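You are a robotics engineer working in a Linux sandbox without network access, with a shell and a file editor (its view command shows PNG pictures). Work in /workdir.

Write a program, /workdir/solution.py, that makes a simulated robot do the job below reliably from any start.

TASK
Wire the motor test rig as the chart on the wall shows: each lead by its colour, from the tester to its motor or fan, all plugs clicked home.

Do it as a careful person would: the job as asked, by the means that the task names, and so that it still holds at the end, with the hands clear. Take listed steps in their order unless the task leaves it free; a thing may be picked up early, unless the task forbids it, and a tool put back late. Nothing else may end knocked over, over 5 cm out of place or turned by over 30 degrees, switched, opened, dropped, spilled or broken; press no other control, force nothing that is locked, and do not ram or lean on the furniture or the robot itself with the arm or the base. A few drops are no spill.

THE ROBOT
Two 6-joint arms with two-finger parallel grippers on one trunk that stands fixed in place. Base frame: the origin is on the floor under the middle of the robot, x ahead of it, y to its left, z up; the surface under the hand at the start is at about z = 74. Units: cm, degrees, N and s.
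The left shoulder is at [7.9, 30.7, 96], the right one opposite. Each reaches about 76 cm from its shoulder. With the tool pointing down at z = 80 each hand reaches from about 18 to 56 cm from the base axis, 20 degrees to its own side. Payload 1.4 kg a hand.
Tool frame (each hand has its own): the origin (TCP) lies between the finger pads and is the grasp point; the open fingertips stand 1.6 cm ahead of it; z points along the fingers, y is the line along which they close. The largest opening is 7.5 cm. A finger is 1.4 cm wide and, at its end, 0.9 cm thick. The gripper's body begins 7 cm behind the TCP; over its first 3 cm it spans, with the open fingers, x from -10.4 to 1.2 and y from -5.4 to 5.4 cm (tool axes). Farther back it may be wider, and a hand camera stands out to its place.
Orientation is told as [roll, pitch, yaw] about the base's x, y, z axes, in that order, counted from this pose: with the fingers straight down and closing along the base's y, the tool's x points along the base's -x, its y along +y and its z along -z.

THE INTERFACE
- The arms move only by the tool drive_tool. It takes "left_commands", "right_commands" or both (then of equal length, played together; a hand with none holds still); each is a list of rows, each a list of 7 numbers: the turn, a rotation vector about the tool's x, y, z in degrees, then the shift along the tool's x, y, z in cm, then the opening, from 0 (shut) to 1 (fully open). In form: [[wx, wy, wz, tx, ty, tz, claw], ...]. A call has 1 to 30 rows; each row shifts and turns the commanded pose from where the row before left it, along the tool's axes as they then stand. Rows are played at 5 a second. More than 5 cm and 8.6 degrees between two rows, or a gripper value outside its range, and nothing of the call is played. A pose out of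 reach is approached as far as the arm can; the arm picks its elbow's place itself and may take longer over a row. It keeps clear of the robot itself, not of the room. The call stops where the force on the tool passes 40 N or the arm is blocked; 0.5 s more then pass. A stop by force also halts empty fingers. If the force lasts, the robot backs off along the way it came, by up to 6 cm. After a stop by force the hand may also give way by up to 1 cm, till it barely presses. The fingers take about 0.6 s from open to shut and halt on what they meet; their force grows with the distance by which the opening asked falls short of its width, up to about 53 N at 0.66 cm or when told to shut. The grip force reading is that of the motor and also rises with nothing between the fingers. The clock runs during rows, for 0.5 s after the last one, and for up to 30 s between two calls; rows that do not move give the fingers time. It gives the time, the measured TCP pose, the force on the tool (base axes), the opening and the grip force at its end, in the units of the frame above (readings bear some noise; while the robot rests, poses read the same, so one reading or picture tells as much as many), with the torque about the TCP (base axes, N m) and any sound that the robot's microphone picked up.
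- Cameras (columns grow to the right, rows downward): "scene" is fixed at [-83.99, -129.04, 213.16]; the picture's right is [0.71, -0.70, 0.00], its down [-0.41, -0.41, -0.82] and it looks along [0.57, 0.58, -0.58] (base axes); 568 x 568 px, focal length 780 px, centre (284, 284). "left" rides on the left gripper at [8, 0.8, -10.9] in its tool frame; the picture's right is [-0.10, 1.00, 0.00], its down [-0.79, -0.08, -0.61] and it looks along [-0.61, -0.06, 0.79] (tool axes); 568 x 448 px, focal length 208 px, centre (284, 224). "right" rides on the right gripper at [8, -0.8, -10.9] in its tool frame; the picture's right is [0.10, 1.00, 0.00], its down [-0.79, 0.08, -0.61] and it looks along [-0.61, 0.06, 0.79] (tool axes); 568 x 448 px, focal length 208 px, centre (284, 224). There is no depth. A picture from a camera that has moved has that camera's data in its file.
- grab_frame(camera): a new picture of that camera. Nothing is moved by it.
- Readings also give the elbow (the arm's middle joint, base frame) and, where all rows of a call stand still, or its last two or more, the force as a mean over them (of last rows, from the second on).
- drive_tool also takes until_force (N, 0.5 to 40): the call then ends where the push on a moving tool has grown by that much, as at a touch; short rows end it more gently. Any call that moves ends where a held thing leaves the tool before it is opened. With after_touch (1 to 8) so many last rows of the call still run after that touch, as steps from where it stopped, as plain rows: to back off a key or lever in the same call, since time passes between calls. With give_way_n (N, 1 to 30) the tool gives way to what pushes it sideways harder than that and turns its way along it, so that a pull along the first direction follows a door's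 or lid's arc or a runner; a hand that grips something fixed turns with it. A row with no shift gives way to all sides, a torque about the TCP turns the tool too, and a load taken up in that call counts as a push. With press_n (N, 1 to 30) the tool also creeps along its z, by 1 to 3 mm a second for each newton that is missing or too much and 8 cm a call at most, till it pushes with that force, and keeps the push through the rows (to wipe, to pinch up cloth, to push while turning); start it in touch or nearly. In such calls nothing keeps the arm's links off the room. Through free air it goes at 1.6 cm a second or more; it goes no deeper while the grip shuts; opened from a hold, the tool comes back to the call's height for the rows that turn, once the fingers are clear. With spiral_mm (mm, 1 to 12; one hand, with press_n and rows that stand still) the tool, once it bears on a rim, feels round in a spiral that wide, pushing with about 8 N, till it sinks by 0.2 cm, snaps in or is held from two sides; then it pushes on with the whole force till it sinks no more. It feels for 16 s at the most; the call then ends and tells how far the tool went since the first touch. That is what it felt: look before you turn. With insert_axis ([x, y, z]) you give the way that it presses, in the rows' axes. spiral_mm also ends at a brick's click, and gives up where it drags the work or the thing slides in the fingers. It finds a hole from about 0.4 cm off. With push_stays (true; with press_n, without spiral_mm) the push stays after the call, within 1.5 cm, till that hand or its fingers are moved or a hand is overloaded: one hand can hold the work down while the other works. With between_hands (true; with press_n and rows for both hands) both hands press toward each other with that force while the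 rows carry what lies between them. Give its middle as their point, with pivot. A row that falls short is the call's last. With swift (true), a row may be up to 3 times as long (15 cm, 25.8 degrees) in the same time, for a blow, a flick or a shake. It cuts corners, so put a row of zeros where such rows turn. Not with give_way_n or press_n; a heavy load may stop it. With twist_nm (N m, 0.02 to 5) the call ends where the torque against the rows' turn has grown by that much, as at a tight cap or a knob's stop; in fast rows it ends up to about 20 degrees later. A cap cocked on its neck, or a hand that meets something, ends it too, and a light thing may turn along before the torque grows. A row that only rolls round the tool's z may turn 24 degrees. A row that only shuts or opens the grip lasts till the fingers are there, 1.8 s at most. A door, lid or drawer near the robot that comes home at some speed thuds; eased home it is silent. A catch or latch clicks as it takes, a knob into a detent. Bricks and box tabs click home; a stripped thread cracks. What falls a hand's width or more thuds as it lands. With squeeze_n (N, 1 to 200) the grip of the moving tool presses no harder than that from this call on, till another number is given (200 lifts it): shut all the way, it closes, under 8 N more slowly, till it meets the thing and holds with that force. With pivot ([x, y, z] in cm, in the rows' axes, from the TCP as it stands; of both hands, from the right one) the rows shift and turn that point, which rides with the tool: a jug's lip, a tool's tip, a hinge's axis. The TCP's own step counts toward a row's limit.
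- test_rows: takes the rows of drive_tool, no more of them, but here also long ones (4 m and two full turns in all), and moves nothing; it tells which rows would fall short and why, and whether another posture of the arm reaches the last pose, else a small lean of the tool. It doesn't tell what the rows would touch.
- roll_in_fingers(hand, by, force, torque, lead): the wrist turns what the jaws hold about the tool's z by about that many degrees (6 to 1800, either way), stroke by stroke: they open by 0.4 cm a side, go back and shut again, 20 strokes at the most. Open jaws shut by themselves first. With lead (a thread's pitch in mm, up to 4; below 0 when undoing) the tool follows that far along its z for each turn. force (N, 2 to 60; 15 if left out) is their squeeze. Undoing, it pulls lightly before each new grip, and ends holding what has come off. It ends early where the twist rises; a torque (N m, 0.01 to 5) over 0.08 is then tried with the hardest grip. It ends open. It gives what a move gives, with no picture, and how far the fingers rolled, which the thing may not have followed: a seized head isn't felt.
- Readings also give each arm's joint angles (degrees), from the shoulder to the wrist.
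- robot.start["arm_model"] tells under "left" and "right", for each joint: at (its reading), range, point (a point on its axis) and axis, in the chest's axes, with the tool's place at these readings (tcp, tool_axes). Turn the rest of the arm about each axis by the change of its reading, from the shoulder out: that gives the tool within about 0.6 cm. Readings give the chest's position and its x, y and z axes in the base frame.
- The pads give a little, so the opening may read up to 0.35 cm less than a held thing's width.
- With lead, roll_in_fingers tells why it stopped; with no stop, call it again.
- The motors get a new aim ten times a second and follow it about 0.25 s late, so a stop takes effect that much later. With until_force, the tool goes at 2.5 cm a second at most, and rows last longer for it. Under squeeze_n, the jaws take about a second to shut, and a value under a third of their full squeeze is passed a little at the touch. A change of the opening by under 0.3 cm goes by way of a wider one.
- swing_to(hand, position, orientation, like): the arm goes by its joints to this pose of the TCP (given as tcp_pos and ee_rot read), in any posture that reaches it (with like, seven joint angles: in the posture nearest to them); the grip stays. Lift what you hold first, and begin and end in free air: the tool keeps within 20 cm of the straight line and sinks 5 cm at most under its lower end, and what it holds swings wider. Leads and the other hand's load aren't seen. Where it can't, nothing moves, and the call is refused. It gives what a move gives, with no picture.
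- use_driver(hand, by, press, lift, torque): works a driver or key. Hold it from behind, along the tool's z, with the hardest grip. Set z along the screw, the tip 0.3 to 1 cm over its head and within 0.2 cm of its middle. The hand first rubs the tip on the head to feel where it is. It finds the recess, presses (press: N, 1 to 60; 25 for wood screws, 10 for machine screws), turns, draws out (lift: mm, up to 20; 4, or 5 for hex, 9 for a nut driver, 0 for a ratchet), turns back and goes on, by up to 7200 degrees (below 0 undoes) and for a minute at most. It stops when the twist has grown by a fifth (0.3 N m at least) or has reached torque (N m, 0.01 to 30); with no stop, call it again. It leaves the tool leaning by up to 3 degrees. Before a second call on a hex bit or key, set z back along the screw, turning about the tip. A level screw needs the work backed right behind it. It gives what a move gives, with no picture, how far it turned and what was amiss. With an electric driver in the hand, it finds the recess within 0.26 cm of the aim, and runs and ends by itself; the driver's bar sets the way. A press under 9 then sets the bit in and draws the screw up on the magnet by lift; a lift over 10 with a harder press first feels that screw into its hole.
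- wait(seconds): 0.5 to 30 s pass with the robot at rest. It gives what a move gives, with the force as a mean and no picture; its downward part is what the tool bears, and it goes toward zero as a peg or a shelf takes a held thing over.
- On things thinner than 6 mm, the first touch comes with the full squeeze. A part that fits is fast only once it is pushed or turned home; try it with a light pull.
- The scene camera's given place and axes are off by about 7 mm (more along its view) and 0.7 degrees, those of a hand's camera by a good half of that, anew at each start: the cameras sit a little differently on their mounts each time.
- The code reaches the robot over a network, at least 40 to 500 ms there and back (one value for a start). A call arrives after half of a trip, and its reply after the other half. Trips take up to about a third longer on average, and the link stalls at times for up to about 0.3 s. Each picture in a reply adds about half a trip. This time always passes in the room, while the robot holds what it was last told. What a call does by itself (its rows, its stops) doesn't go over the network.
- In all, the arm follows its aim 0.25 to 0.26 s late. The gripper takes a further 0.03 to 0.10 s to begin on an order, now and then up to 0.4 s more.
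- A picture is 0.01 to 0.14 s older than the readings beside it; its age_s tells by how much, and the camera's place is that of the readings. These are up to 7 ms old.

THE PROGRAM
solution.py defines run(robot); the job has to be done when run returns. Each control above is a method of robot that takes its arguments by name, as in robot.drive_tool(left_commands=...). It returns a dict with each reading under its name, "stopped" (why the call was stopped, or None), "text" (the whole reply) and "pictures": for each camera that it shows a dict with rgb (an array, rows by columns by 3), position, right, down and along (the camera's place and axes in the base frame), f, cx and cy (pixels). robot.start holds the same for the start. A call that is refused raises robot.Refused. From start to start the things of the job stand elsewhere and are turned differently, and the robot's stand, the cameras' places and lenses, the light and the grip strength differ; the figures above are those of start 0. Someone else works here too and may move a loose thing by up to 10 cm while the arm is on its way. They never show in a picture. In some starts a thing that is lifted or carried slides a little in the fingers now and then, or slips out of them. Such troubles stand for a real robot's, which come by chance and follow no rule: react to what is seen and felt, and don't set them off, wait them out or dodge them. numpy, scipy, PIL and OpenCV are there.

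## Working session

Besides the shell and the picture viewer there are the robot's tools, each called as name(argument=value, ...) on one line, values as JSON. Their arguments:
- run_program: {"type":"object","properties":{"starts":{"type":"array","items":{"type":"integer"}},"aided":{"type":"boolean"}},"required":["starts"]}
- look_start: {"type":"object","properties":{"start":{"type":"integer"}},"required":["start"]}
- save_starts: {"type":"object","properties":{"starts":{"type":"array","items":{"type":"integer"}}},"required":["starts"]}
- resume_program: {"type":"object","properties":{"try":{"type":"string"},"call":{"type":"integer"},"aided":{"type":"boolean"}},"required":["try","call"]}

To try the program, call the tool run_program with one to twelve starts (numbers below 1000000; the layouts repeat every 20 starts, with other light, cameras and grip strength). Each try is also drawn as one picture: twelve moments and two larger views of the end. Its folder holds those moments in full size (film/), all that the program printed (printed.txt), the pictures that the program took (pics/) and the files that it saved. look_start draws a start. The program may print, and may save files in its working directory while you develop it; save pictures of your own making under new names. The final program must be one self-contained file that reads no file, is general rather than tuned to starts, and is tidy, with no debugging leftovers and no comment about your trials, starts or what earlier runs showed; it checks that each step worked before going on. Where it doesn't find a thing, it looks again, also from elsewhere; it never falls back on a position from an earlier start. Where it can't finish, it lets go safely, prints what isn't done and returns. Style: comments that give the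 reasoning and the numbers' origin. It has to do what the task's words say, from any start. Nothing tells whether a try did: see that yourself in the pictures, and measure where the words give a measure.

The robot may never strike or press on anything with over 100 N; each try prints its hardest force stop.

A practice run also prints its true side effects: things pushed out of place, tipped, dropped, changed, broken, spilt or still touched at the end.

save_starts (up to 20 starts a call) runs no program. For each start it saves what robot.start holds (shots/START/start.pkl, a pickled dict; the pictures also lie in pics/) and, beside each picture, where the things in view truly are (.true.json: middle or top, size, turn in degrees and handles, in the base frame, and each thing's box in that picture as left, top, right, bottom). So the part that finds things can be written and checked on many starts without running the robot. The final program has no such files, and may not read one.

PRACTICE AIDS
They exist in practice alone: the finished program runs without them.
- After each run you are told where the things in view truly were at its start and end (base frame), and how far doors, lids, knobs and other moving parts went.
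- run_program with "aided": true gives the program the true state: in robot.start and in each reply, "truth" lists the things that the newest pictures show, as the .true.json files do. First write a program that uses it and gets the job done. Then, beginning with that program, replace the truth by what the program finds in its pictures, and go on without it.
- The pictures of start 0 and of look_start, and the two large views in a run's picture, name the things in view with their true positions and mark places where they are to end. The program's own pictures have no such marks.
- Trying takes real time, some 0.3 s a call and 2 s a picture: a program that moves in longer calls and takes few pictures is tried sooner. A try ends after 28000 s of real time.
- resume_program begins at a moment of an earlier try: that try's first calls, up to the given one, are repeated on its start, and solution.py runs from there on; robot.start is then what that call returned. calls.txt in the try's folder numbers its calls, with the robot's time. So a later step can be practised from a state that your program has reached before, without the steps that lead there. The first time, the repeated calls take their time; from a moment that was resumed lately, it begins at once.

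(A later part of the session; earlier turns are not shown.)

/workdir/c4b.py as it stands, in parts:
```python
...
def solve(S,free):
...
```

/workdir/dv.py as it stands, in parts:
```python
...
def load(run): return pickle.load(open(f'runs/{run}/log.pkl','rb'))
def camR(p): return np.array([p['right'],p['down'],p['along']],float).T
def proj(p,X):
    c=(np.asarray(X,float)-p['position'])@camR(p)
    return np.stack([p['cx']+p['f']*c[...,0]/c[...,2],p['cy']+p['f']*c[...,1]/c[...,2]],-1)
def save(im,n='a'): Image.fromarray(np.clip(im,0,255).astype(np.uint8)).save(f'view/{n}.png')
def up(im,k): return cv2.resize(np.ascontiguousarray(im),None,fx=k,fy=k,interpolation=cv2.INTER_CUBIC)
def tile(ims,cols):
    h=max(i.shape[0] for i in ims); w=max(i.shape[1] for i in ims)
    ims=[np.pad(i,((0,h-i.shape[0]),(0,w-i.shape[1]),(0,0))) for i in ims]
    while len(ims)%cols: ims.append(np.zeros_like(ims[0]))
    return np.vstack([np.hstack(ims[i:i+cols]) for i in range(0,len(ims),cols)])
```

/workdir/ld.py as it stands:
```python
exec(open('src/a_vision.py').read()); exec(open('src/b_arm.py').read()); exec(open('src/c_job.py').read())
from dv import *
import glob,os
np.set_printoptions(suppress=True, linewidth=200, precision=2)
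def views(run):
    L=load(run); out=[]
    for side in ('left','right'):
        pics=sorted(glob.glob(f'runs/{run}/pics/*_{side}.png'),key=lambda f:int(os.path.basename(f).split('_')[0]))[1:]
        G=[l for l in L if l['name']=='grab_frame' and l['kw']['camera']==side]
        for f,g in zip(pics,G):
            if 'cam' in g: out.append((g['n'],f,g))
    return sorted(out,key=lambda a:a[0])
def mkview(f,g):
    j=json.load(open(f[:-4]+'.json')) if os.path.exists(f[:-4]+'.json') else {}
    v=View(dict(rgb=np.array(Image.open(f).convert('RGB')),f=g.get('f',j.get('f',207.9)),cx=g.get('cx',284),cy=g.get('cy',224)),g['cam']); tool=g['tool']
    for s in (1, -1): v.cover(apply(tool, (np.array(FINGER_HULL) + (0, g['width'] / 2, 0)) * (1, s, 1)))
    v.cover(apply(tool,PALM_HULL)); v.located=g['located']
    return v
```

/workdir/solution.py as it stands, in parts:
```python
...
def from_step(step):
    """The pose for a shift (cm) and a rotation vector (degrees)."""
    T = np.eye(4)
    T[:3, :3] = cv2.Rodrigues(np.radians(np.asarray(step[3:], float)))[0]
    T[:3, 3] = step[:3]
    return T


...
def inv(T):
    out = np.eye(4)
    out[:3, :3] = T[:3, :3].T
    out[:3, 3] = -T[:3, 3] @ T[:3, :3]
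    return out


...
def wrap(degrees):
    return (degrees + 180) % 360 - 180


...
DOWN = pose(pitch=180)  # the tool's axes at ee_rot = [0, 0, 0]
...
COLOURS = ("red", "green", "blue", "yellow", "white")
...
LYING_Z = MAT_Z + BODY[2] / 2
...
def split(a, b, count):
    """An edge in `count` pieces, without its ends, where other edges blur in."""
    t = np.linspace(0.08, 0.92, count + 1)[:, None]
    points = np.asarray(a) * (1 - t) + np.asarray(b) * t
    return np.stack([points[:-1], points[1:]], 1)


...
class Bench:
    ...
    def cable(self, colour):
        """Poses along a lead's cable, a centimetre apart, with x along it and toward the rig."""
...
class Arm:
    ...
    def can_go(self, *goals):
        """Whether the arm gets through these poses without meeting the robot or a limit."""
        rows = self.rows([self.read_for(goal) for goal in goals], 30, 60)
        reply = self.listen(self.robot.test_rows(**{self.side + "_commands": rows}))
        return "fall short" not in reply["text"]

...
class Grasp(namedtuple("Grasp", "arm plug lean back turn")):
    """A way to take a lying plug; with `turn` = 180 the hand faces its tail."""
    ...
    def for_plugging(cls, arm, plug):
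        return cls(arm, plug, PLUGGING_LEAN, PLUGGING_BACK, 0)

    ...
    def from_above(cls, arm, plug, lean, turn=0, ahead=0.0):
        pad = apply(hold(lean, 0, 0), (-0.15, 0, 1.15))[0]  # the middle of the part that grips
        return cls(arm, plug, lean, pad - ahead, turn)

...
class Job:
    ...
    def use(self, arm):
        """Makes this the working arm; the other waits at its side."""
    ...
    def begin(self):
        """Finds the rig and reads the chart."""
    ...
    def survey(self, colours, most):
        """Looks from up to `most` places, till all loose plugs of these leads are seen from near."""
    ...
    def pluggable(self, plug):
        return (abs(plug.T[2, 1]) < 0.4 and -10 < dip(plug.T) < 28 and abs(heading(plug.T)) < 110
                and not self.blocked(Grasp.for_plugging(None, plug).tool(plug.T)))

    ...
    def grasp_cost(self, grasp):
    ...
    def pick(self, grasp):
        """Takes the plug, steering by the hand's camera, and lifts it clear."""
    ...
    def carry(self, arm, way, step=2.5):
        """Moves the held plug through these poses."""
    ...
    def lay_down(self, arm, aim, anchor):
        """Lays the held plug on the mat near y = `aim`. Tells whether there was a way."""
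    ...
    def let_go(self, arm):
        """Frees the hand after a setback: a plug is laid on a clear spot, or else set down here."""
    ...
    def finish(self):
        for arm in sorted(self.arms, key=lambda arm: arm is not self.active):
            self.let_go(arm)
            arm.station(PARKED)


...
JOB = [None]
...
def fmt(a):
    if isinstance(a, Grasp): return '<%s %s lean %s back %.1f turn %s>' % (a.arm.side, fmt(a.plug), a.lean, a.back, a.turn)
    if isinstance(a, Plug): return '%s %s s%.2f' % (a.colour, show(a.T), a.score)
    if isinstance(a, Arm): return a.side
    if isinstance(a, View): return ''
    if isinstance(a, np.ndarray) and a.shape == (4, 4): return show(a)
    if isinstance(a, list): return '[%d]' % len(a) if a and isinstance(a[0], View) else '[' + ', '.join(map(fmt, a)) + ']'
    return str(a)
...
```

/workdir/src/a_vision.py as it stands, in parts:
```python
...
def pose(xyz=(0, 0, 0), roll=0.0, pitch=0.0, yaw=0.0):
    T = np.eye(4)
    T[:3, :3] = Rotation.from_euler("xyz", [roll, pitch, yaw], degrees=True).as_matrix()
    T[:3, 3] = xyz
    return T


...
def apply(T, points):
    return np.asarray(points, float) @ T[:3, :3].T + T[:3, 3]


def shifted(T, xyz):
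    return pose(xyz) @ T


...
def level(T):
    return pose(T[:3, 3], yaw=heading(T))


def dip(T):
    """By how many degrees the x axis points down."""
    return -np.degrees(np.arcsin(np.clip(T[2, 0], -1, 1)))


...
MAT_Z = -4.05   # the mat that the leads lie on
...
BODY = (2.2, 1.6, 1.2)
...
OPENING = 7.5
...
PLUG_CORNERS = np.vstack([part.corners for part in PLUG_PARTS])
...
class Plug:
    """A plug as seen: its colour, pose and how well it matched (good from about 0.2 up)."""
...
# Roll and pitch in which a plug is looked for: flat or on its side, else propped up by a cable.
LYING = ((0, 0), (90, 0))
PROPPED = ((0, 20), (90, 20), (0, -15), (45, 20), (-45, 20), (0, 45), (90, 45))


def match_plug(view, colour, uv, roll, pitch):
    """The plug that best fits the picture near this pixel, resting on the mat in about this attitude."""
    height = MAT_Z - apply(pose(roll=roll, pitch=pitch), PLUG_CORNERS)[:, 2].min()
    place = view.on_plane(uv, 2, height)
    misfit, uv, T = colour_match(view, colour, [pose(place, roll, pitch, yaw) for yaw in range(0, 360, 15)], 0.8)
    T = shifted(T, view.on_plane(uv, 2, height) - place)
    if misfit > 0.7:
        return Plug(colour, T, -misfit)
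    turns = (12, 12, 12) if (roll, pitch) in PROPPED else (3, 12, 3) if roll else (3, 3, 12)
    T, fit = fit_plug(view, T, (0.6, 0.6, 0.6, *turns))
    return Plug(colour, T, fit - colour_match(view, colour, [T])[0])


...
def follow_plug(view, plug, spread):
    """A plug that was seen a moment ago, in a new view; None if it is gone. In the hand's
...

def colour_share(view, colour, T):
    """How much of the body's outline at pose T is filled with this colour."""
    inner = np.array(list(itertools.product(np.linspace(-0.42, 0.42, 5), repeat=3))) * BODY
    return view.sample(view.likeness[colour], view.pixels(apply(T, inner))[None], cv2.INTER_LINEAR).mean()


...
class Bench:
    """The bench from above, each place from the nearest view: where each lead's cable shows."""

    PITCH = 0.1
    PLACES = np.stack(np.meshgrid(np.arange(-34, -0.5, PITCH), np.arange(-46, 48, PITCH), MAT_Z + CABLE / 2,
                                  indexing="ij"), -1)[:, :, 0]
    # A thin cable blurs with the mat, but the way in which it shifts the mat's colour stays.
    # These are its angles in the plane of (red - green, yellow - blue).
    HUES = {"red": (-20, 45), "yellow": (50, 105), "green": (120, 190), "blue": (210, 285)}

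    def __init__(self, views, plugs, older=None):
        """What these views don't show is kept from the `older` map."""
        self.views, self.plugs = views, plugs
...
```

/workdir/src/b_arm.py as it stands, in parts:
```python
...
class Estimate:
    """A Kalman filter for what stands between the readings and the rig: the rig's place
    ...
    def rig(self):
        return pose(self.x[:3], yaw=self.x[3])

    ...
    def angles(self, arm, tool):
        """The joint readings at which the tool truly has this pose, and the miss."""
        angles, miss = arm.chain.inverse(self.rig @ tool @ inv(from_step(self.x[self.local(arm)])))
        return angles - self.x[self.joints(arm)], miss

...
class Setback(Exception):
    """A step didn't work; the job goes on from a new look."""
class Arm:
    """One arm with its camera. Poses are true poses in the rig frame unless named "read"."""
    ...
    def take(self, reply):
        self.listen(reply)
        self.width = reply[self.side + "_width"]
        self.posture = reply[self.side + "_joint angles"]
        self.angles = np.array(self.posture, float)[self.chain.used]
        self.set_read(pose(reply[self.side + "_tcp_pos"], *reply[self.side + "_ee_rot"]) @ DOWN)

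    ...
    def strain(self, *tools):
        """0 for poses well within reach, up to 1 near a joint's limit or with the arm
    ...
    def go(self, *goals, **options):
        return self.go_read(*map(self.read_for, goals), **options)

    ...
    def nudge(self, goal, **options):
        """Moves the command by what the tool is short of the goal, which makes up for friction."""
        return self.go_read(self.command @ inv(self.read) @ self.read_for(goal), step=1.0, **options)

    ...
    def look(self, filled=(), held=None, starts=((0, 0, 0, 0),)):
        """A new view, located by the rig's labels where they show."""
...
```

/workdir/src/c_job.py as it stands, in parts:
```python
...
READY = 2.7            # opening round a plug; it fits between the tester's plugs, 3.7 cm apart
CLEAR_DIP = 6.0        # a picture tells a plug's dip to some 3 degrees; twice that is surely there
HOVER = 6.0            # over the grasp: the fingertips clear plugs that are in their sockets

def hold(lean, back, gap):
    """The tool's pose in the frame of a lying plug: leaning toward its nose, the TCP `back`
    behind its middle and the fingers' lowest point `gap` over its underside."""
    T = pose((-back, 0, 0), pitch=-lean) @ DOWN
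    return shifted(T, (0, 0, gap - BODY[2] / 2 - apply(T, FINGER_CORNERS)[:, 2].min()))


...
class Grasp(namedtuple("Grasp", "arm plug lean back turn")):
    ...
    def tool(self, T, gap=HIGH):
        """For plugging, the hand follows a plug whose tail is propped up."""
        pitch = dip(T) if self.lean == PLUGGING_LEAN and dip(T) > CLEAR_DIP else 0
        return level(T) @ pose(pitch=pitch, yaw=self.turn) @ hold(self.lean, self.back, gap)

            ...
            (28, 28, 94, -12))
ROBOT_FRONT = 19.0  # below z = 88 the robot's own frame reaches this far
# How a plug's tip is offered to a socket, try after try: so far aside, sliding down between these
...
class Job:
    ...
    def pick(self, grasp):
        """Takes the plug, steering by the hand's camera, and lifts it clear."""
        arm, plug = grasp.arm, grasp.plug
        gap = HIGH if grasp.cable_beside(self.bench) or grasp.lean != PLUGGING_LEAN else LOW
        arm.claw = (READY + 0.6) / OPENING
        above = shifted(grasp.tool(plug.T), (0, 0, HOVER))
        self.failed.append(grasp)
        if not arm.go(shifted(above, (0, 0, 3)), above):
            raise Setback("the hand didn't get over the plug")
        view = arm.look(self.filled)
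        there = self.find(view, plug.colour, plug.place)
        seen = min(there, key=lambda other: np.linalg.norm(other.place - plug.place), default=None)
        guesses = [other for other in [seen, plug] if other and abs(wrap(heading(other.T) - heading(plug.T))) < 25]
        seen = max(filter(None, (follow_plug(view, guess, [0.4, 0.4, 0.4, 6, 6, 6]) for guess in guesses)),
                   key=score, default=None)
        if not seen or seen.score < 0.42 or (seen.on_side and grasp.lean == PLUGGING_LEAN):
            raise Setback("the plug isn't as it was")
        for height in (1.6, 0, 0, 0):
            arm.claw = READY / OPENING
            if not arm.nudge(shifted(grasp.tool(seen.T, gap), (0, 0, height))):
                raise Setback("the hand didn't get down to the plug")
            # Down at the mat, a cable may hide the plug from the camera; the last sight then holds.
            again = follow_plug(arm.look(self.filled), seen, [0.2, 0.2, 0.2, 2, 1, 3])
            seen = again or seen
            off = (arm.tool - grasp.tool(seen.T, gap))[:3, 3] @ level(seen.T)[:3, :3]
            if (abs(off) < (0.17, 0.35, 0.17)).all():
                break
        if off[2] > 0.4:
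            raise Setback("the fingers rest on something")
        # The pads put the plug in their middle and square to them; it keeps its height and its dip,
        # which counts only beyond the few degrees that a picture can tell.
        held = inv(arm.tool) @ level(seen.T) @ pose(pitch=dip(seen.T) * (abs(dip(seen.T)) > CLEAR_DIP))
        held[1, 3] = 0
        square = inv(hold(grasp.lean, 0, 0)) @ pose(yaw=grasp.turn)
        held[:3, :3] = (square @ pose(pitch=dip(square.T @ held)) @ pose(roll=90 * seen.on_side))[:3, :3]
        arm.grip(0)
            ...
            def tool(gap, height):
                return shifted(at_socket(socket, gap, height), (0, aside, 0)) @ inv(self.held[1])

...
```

View /workdir/view/a.png

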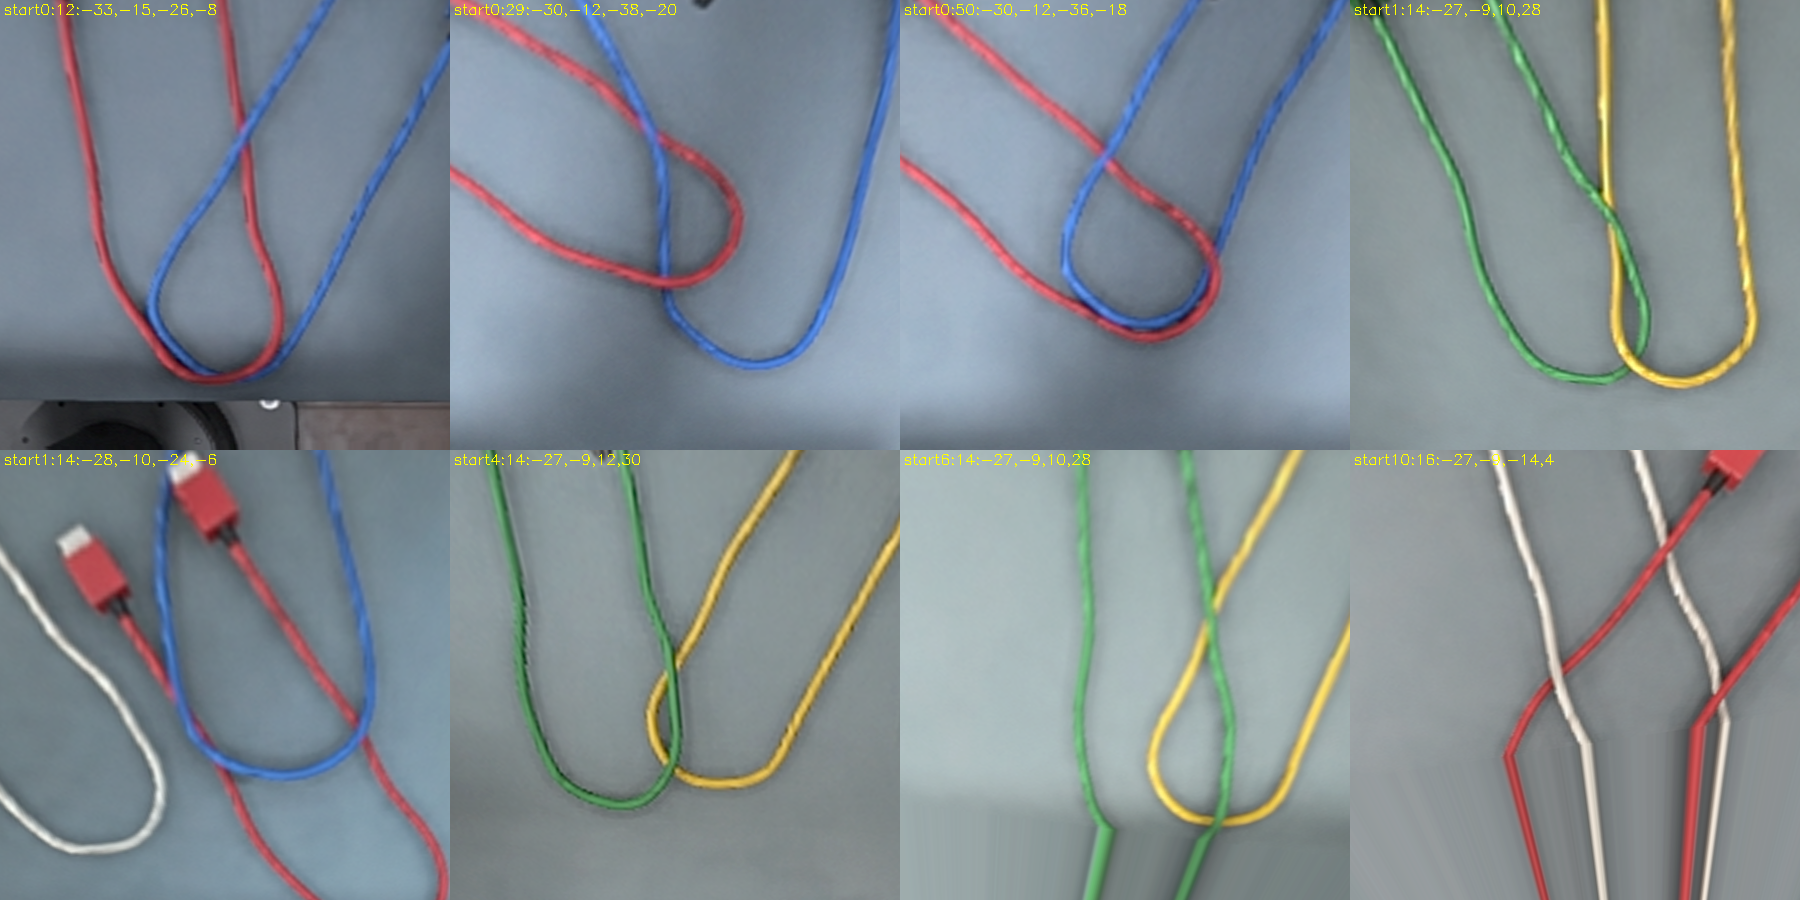

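```bash
cd /workdir && cp -r src src_v3 && python3 - <<'EOF'
import re
a=open('src/a_vision.py').read()
a=a.replace('''def colour_share(view, colour, T):''','''def triangulate(plug, sightings):
    """The plug, moved to where the lines of sight (eye, place) meet. One picture tells the line
    to 0.8 mm, but the distance only to 4 mm, as bright plugs look larger and dark ones smaller.
    That the plug rests on the mat, or a little over it, settles what the lines leave open."""
    resting = MAT_Z - (PLUG_CORNERS @ plug.T[2, :3]).min() if abs(dip(plug.T)) > CLEAR_DIP else MAT_Z + BODY[2 - plug.on_side] / 2
    weights, places = [np.diag([0, 0, 1 / 0.2 ** 2])], [(0, 0, resting)]
    for eye, place in sightings:
        along = (place - eye) / np.linalg.norm(place - eye)
        weights.append((np.eye(3) - np.outer(along, along)) / 0.08 ** 2)
        places.append(place)
    place = np.linalg.solve(sum(weights), np.einsum("nij,nj->i", weights, places))
    return Plug(plug.colour, shifted(plug.T, place - plug.place), plug.score)


def colour_share(view, colour, T):''')
a=a.replace('''LYING = ((0, 0), (90, 0))
''','''LYING = ((0, 0), (90, 0))
''').replace('''def match_plug(''','''def match_plug(''').replace('''PROPPED = ((0, 20), (90, 20), (0, -15), (45, 20), (-45, 20), (0, 45), (90, 45))
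''','''PROPPED = ((0, 20), (90, 20), (0, -15), (45, 20), (-45, 20), (0, 45), (90, 45))
CLEAR_DIP = 6.0  # a picture tells a plug's dip to some 3 degrees; twice that is surely there
''')
a=a.replace("np.arange(-34, -0.5, PITCH)","np.arange(-30, -0.5, PITCH)")
open('src/a_vision.py','w').write(a)
c=open('src/c_job.py').read()
c=c.replace('''CLEAR_DIP = 6.0        # a picture tells a plug's dip to some 3 degrees; twice that is surely there
''','')
c=c.replace("ROBOT_FRONT = 19.0  # below z = 88 the robot's own frame reaches this far","ROBOT_FRONT = 17.5  # below z = 88 the robot's own frame reaches to a centimetre short of this")
c=c.replace('''        above = shifted(grasp.tool(plug.T), (0, 0, HOVER))
        self.failed.append(grasp)
        if not arm.go(shifted(above, (0, 0, 3)), above):''','''        above = shifted(grasp.tool(plug.T), (0, 0, HOVER + 2))
        self.failed.append(grasp)
        if not arm.go(shifted(above, (0, 0, 1)), above):''')
c=c.replace('''        for height in (1.6, 0, 0, 0):
            arm.claw = READY / OPENING
            if not arm.nudge(shifted(grasp.tool(seen.T, gap), (0, 0, height))):
                raise Setback("the hand didn't get down to the plug")
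            # Down at the mat, a cable may hide the plug from the camera; the last sight then holds.
            again = follow_plug(arm.look(self.filled), seen, [0.2, 0.2, 0.2, 2, 1, 3])
            seen = again or seen
            off = (arm.tool - grasp.tool(seen.T, gap))[:3, 3] @ level(seen.T)[:3, :3]
            if (abs(off) < (0.17, 0.35, 0.17)).all():
                break
''','''        sightings = [(view.eye, seen.place)]
        seen = triangulate(seen, sightings)
        for height in (1.8, 0, 0, 0):
            arm.claw = READY / OPENING
            if not arm.nudge(shifted(grasp.tool(seen.T, gap), (0, 0, height))):
                raise Setback("the hand didn't get down to the plug")
            view = arm.look(self.filled)
            # Down at the mat, a cable may hide the plug from the camera; the last sight then holds.
            again = follow_plug(view, seen, [0.3, 0.2, 0.2, 2, 1, 3])
            if again:
                sightings[2:] = [(view.eye, again.place)]
                seen = triangulate(again, sightings)
            off = (arm.tool - grasp.tool(seen.T, gap))[:3, 3] @ level(seen.T)[:3, :3]
            if not height and ((abs(off) < (0.17, 0.35, 0.17)).all() or arm.bearing > 15):
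                break
''')
open('src/c_job.py','w').write(c)
b=open('src/b_arm.py').read()
b=b.replace('''        self.width = reply[self.side + "_width"]
''','''        self.width = reply[self.side + "_width"]
        self.bearing = reply[self.side + "_wrist_force"][2]  # N upward, with up to some 10 of friction
''')
open('src/b_arm.py','w').write(b)
EOF
python3 - <<'EOF'
from dv import *
import glob
# vertical force reading at the end of descents that went well
F=[]
for r in glob.glob('runs/015_*'):
    L=pickle.load(open(r+'/log.pkl','rb'))
    for a,b in zip(L,L[1:]):
        if 'prior' in b and a['name']=='drive_tool': F.append(a['r'][b['side']+'_wrist_force'][2])
print(np.percentile(F,[1,10,50,90,95,98,99,100]))
ims=[]
for s in (9,10,13,0):
    im=np.array(Image.open(f'shots/{s}/pics/000_scene.png').convert('RGB')); im=(255*(im/255.)**.7).astype(np.uint8)
    p=pickle.load(open(f'shots/{s}/start.pkl','rb'))['pictures']['scene']; rx={9:50.9,10:45.9,13:40.9,0:50.9}[s]
    im=up(im,1.2)
    for z,col in ((125,(255,0,0)),(135,(255,255,0)),(145,(0,255,0))):
      for x in (-12,-2,18):
        q=proj(p,[[rx+x,-45,z],[rx+x,45,z]])*1.2
        cv2.line(im,tuple(q[0].astype(int)),tuple(q[1].astype(int)),col,1)
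    ims.append(im)
save(tile(ims,2))
EOF
```

```text
[-2.     0.1    1.3    2.7   11.72  24.856 30.722 33.2  ]
```

View /workdir/view/a.png

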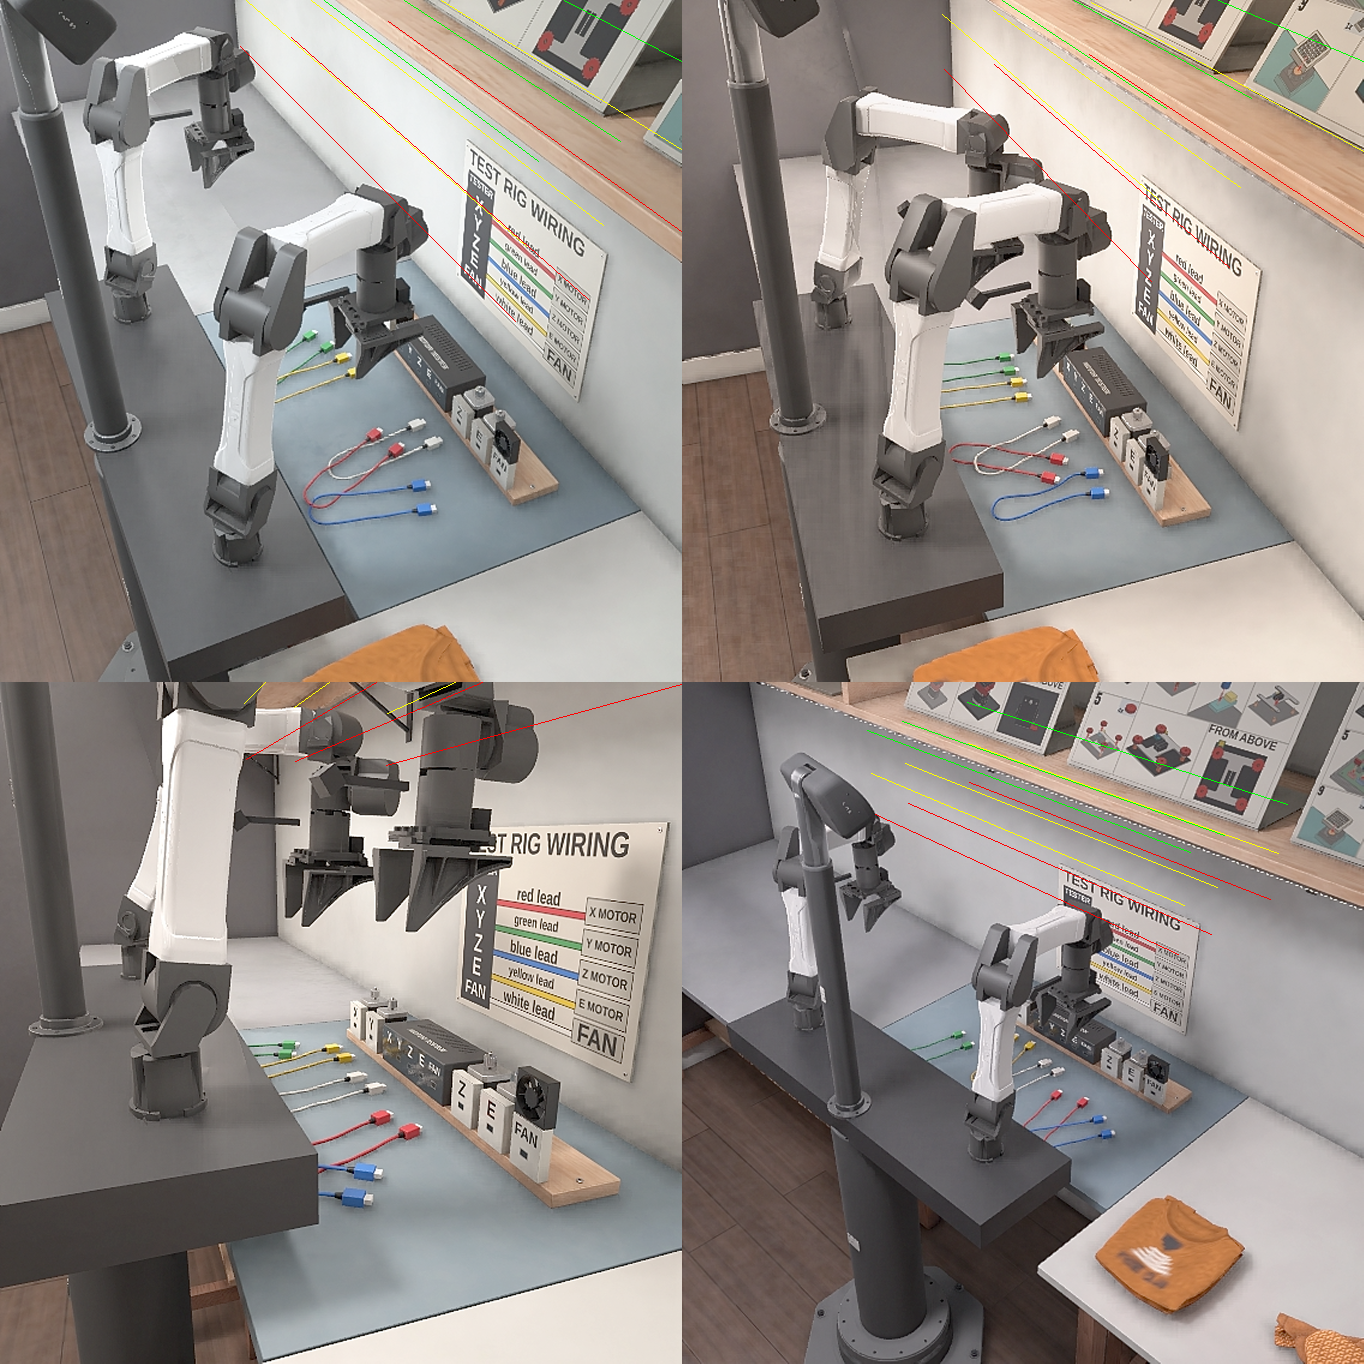

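```bash
cd /workdir && sed -i 's/arm.bearing > 15/arm.bearing > 10/' src/c_job.py && sed -i 's/# N upward, with up to some 10 of friction/# N upward; friction alone gives up to 5/' src/b_arm.py && python3 - <<'EOF'
from dv import *
A=[];B=[]
for s,rx,px in ((9,50.9,[(357,0),(680,232)]),(10,45.9,[(990-682,0),(1362-682,228)]),(0,50.9,[(785-682,683-682),(1362-682,897-682)])):
    p=pickle.load(open(f'shots/{s}/start.pkl','rb'))['pictures']['scene']; R=camR(p)
    for u,v in px:
        d=R@[(u/1.2-p['cx'])/p['f'],(v/1.2-p['cy'])/p['f'],1]; n=np.array([d[2],-d[0]]); n/=np.linalg.norm(n)
        A.append(n); B.append(n@[p['position'][0]-rx,p['position'][2]]); print(s,'x at z=140,150,160',[round(p['position'][0]-rx+d[0]/d[2]*(z-p['position'][2]),1) for z in (140,150,160)])
print(np.linalg.lstsq(np.array(A),np.array(B),rcond=None)[0])
EOF
python3 - <<'EOF'
import os; os.chdir('/workdir')
exec(open('ld.py').read())
st=pickle.load(open('shots/13/start.pkl','rb'))
class R: start=st
for rx in (40.9,50.9):
  e=Estimate(); e.x[:4]=rx,-4,78.05,0; arm=Arm(R,'right',e)
  for lean in (50,20):
    for h in (-90,-60,0,60,90):
      s=''
      for x in (-18,-8):
        for y in (-30,-15,0,12):
            T=pose((x,y,36),yaw=h)@hold(lean,1,.3); a,m=e.angles(arm,T); 
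            s+=' %4.1f'%min(arm.strain(T),9)
        s+=' |'
      print(rx,lean,h,s,a.round(0), 'wrist z %.0f'%apply(e.rig@T,(-4,0,-24))[2])
EOF
```

```text
9 x at z=140,150,160 [np.float64(-1.6), np.float64(-14.5), np.float64(-27.4)]
9 x at z=140,150,160 [np.float64(-1.7), np.float64(-14.6), np.float64(-27.5)]
10 x at z=140,150,160 [np.float64(-6.9), np.float64(-20.9), np.float64(-34.9)]
10 x at z=140,150,160 [np.float64(-3.2), np.float64(-18.3), np.float64(-33.3)]
0 x at z=140,150,160 [np.float64(5.6), np.float64(-13.6), np.float64(-32.8)]
0 x at z=140,150,160 [np.float64(3.6), np.float64(-15.3), np.float64(-34.2)]
[-19.19278788 151.92717449]
40.9 50 -90   9.0  9.0  9.0  9.0 |  9.0  9.0  9.0  9.0 | [ 60.  61.   5. 140. 108. 154.] wrist z 134
40.9 50 -60   9.0  9.0  9.0  9.0 |  9.0  9.0  9.0  9.0 | [ 65.  59.   4. 137. 123. 130.] wrist z 134
40.9 50 0   0.6  9.0  9.0  9.0 |  0.0  0.0  0.4  9.0 | [ 67.  48.   1. 105. 135.  56.] wrist z 134
40.9 50 60   9.0  0.8  0.0  0.0 |  9.0  0.3  0.0  0.0 | [53. 13. 61. 56. 85. -4.] wrist z 134
40.9 50 90   9.0  9.0  0.0  0.0 |  9.0  9.0  0.6  0.7 | [ 45.  25.  43.  72.  57. -33.] wrist z 134
40.9 20 -90   9.0  9.0  9.0  9.0 |  9.0  9.0  9.0  9.0 | [ 56.  53.   5. 132.  99. 147.] wrist z 139
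40.9 20 -60   9.0  9.0  9.0  9.0 |  9.0  9.0  9.0  9.0 | [ 57.  53.   4. 128. 106. 118.] wrist z 139
40.9 20 0   9.0  9.0  9.0  9.0 |  9.0  9.0  9.0  9.0 | [ 57.  50.   1. 117. 106.  55.] wrist z 139
40.9 20 60   9.0  9.0  9.0  9.0 |  9.0  9.0  9.0  9.0 | [ 54.  49.  -1. 110.  88.  -5.] wrist z 139
40.9 20 90   9.0  9.0  9.0  9.0 |  9.0  9.0  9.0  9.0 | [ 53.  50.  -0. 113.  78. -35.] wrist z 139
50.9 50 -90   9.0  9.0  9.0  9.0 |  9.0  9.0  9.0  9.0 | [ 52.  65.   0. 136. 112. 146.] wrist z 134
50.9 50 -60   9.0  9.0  9.0  9.0 |  9.0  9.0  9.0  9.0 | [ 55.  62.  -1. 137. 132. 122.] wrist z 134
50.9 50 0   0.0  0.0  0.4  9.0 |  0.0  0.0  0.2  9.0 | [ 55.  40.  26.  80. 129.  43.] wrist z 134
50.9 50 60   9.0  0.3  0.0  0.0 |  9.0  0.4  0.0  9.0 | [ 42.  42.  14.  75.  76. -12.] wrist z 134
50.9 50 90   9.0  9.0  0.6  0.7 |  9.0  9.0  9.0  9.0 | [ 36.  39.  26.  79.  52. -41.] wrist z 134
50.9 20 -90   9.0  9.0  9.0  9.0 |  9.0  9.0  9.0  9.0 | [ 47.  59.  -0. 129. 101. 138.] wrist z 139
50.9 20 -60   9.0  9.0  9.0  9.0 |  9.0  9.0  9.0  9.0 | [ 48.  43.  28. 110. 107. 108.] wrist z 139
50.9 20 0   9.0  9.0  9.0  9.0 |  9.0  9.0  9.0  9.0 | [ 48.  43.  26.  97. 103.  46.] wrist z 139
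50.9 20 60   9.0  9.0  9.0  9.0 |  9.0  9.0  9.0  9.0 | [ 45.  42.  25.  93.  85. -14.] wrist z 139
50.9 20 90   9.0  9.0  9.0  9.0 |  9.0  9.0  9.0  9.0 | [ 44.  43.  26.  96.  77. -44.] wrist z 139
```

```bash
cd /workdir && cat mk.sh && cat > exp7.py <<'EOF'

def facing(T):
    """Azimuth to which the upper side of a plug faces that hangs from a plug held at T."""
    axis = np.cross(T[:3, 0], (0, 0, 1))
    up = from_step(np.r_[0, 0, 0, axis / np.linalg.norm(axis) * (90 + dip(T))])[:3, :3] @ T[:3, 2]
    return np.degrees(np.arctan2(up[1], up[0]))

def hang(job, arm, places, psi):
    held = job.held[1]; best = None
    for az, lean, roll in itertools.product(range(-75, 76, 15), (50, 70, 90), (0, 40, -40, 80, -80)):
        R = pose(pitch=-lean, yaw=az) @ DOWN @ pose(yaw=roll) @ held
        R[:3, 3] = 0
        c = (0 if psi is None else abs(wrap(facing(R) - psi)) / 40) + abs(roll) / 200 + lean / 300 + abs(az) / 500
        if best is None or c < best[0]:
            c += arm.strain(*(shifted(R, p) @ inv(held) for p in places))
            if best is None or c < best[0]: best = c, R, (az, lean, roll)
    print('  hang', best[0], best[2], 'facing', facing(best[1]), 'wanted', psi)
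    return [shifted(best[1], p) for p in places]

def truth(robot, tag, colours):
    r = robot.grab_frame(camera='scene'); rig = JOB[0].estimate.rig
    print('  TRUTH', tag, '#%d' % robot.n, ' '.join('%s(%.0f,%.0f,%.0f y%.0f t%.0f h%.1f)' % (t['name'][0], *apply(inv(rig), t['centre']), wrap(t['yaw'] + 90), t.get('tilt', 0), np.diff(t['foot_top_z'])[0]) for t in r['truth'] if t['name'].split()[0] in colours and 'plug' in t['name']))

def draw_out(job, colour, side, arm, y_land, tau, others):
    robot = arm.robot
    plug = max(job.loose[colour], key=lambda p: side * p.place[1])
    ways = [(job.grasp_cost(g) - 1 * (g.lean == 50) + abs(g.lean - 40) / 50, g) for g in [Grasp.for_plugging(arm, plug)] * int(job.pluggable(plug)) + [Grasp.from_above(arm, plug, l) for l in (40, 20, 0)]]
    g = min(ways, key=lambda w: w[0])[1]; print('DRAW', colour, side, fmt(g))
    job.use(arm); job.pick(g); job.failed.pop()
    cab = job.bench.cable(colour); far = max((T[:3, 3] for T in cab), key=lambda p: np.linalg.norm(p - plug.place))
    over = (far + plug.place) / 2 if False else far * 0.7 + plug.place * 0.3
    over[0] = max(over[0], 27 - job.estimate.x[0])
    top = MAT_Z + 42
    a, b = hang(job, arm, [(over[0] + 2, over[1], top - 14), (over[0] + 2, over[1], top)], None)
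    print(arm.can_go(*(T @ inv(job.held[1]) for T in (a, b))))
    job.carry(arm, [a], step=2); truth(robot, 'half', [colour] + others)
    job.carry(arm, [b], step=2); truth(robot, 'top', [colour] + others)
    d = np.array([np.cos(np.radians(tau)), np.sin(np.radians(tau)), 0])
    p0 = np.array([-4, y_land, top]); p1 = p0 - (0, 0, 4); p2 = p1 + 13 * d * (0.7, 1, 1) - (0, 0, 14)
    way = hang(job, arm, [p0, p1, p2], wrap(tau + 180) if abs(tau) < 150 else 180)
    print(arm.can_go(*(T @ inv(job.held[1]) for T in way)))
    job.carry(arm, way[:1], step=2); robot.wait(seconds=1); truth(robot, 'over', [colour] + others)
    job.carry(arm, way[1:], step=1.5); truth(robot, 'toppled', [colour] + others)
    anchor = np.array([-6, y_land, LYING_Z])
    ok = job.lay_down(arm, y_land + side * 9, anchor); print('laid', ok)
    if not ok: job.let_go(arm)
    job.survey(COLOURS, 5); truth(robot, 'end', [colour] + others)

def _run(robot):
    job = Job(robot); job.begin(); job.survey(COLOURS, 5)
    L, R = job.arms
    g = job.loose['green'][0].place; key = round(max(p.place[1] for p in job.loose['green'])), round(job.estimate.x[1] / 10)
    print(key)
    if key[1] == -1: todo = [('blue', 1, R, -38, 110, ['red']), ('green', -1, L, 36, -110, []), ('yellow', -1, L, 22, 180, [])]
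    elif job.estimate.x[0] < 48: todo = [('red', 1, R, -38, 110, ['white', 'blue']), ('green', -1, L, 36, 180, []), ('yellow', -1, L, 22, -120, [])]
    else: todo = [('green', -1, L, 38, -110, ['yellow']), ('red', 1, R, -36, 180, ['blue']), ('white', 1, R, -5, 120, [])]
    for t in todo:
        try: draw_out(job, *t)
        except Setback as e:
            print('setback', e); job.let_go(job.active); job.survey(COLOURS, 5)
    job.finish()
EOF
./mk.sh && cat exp7.py >> solution.py && python3 -c "exec(open('solution.py').read())"
```

```text
#!/bin/bash
cd /workdir
if [ "$1" = final ]; then cat src/a_vision.py src/b_arm.py src/c_job.py > solution.py; else cat src/a_vision.py src/b_arm.py src/c_job.py src/dev.py $1 > solution.py; fi
python3 -m pyflakes solution.py 2>/dev/null; python3 -c "import solution"
```

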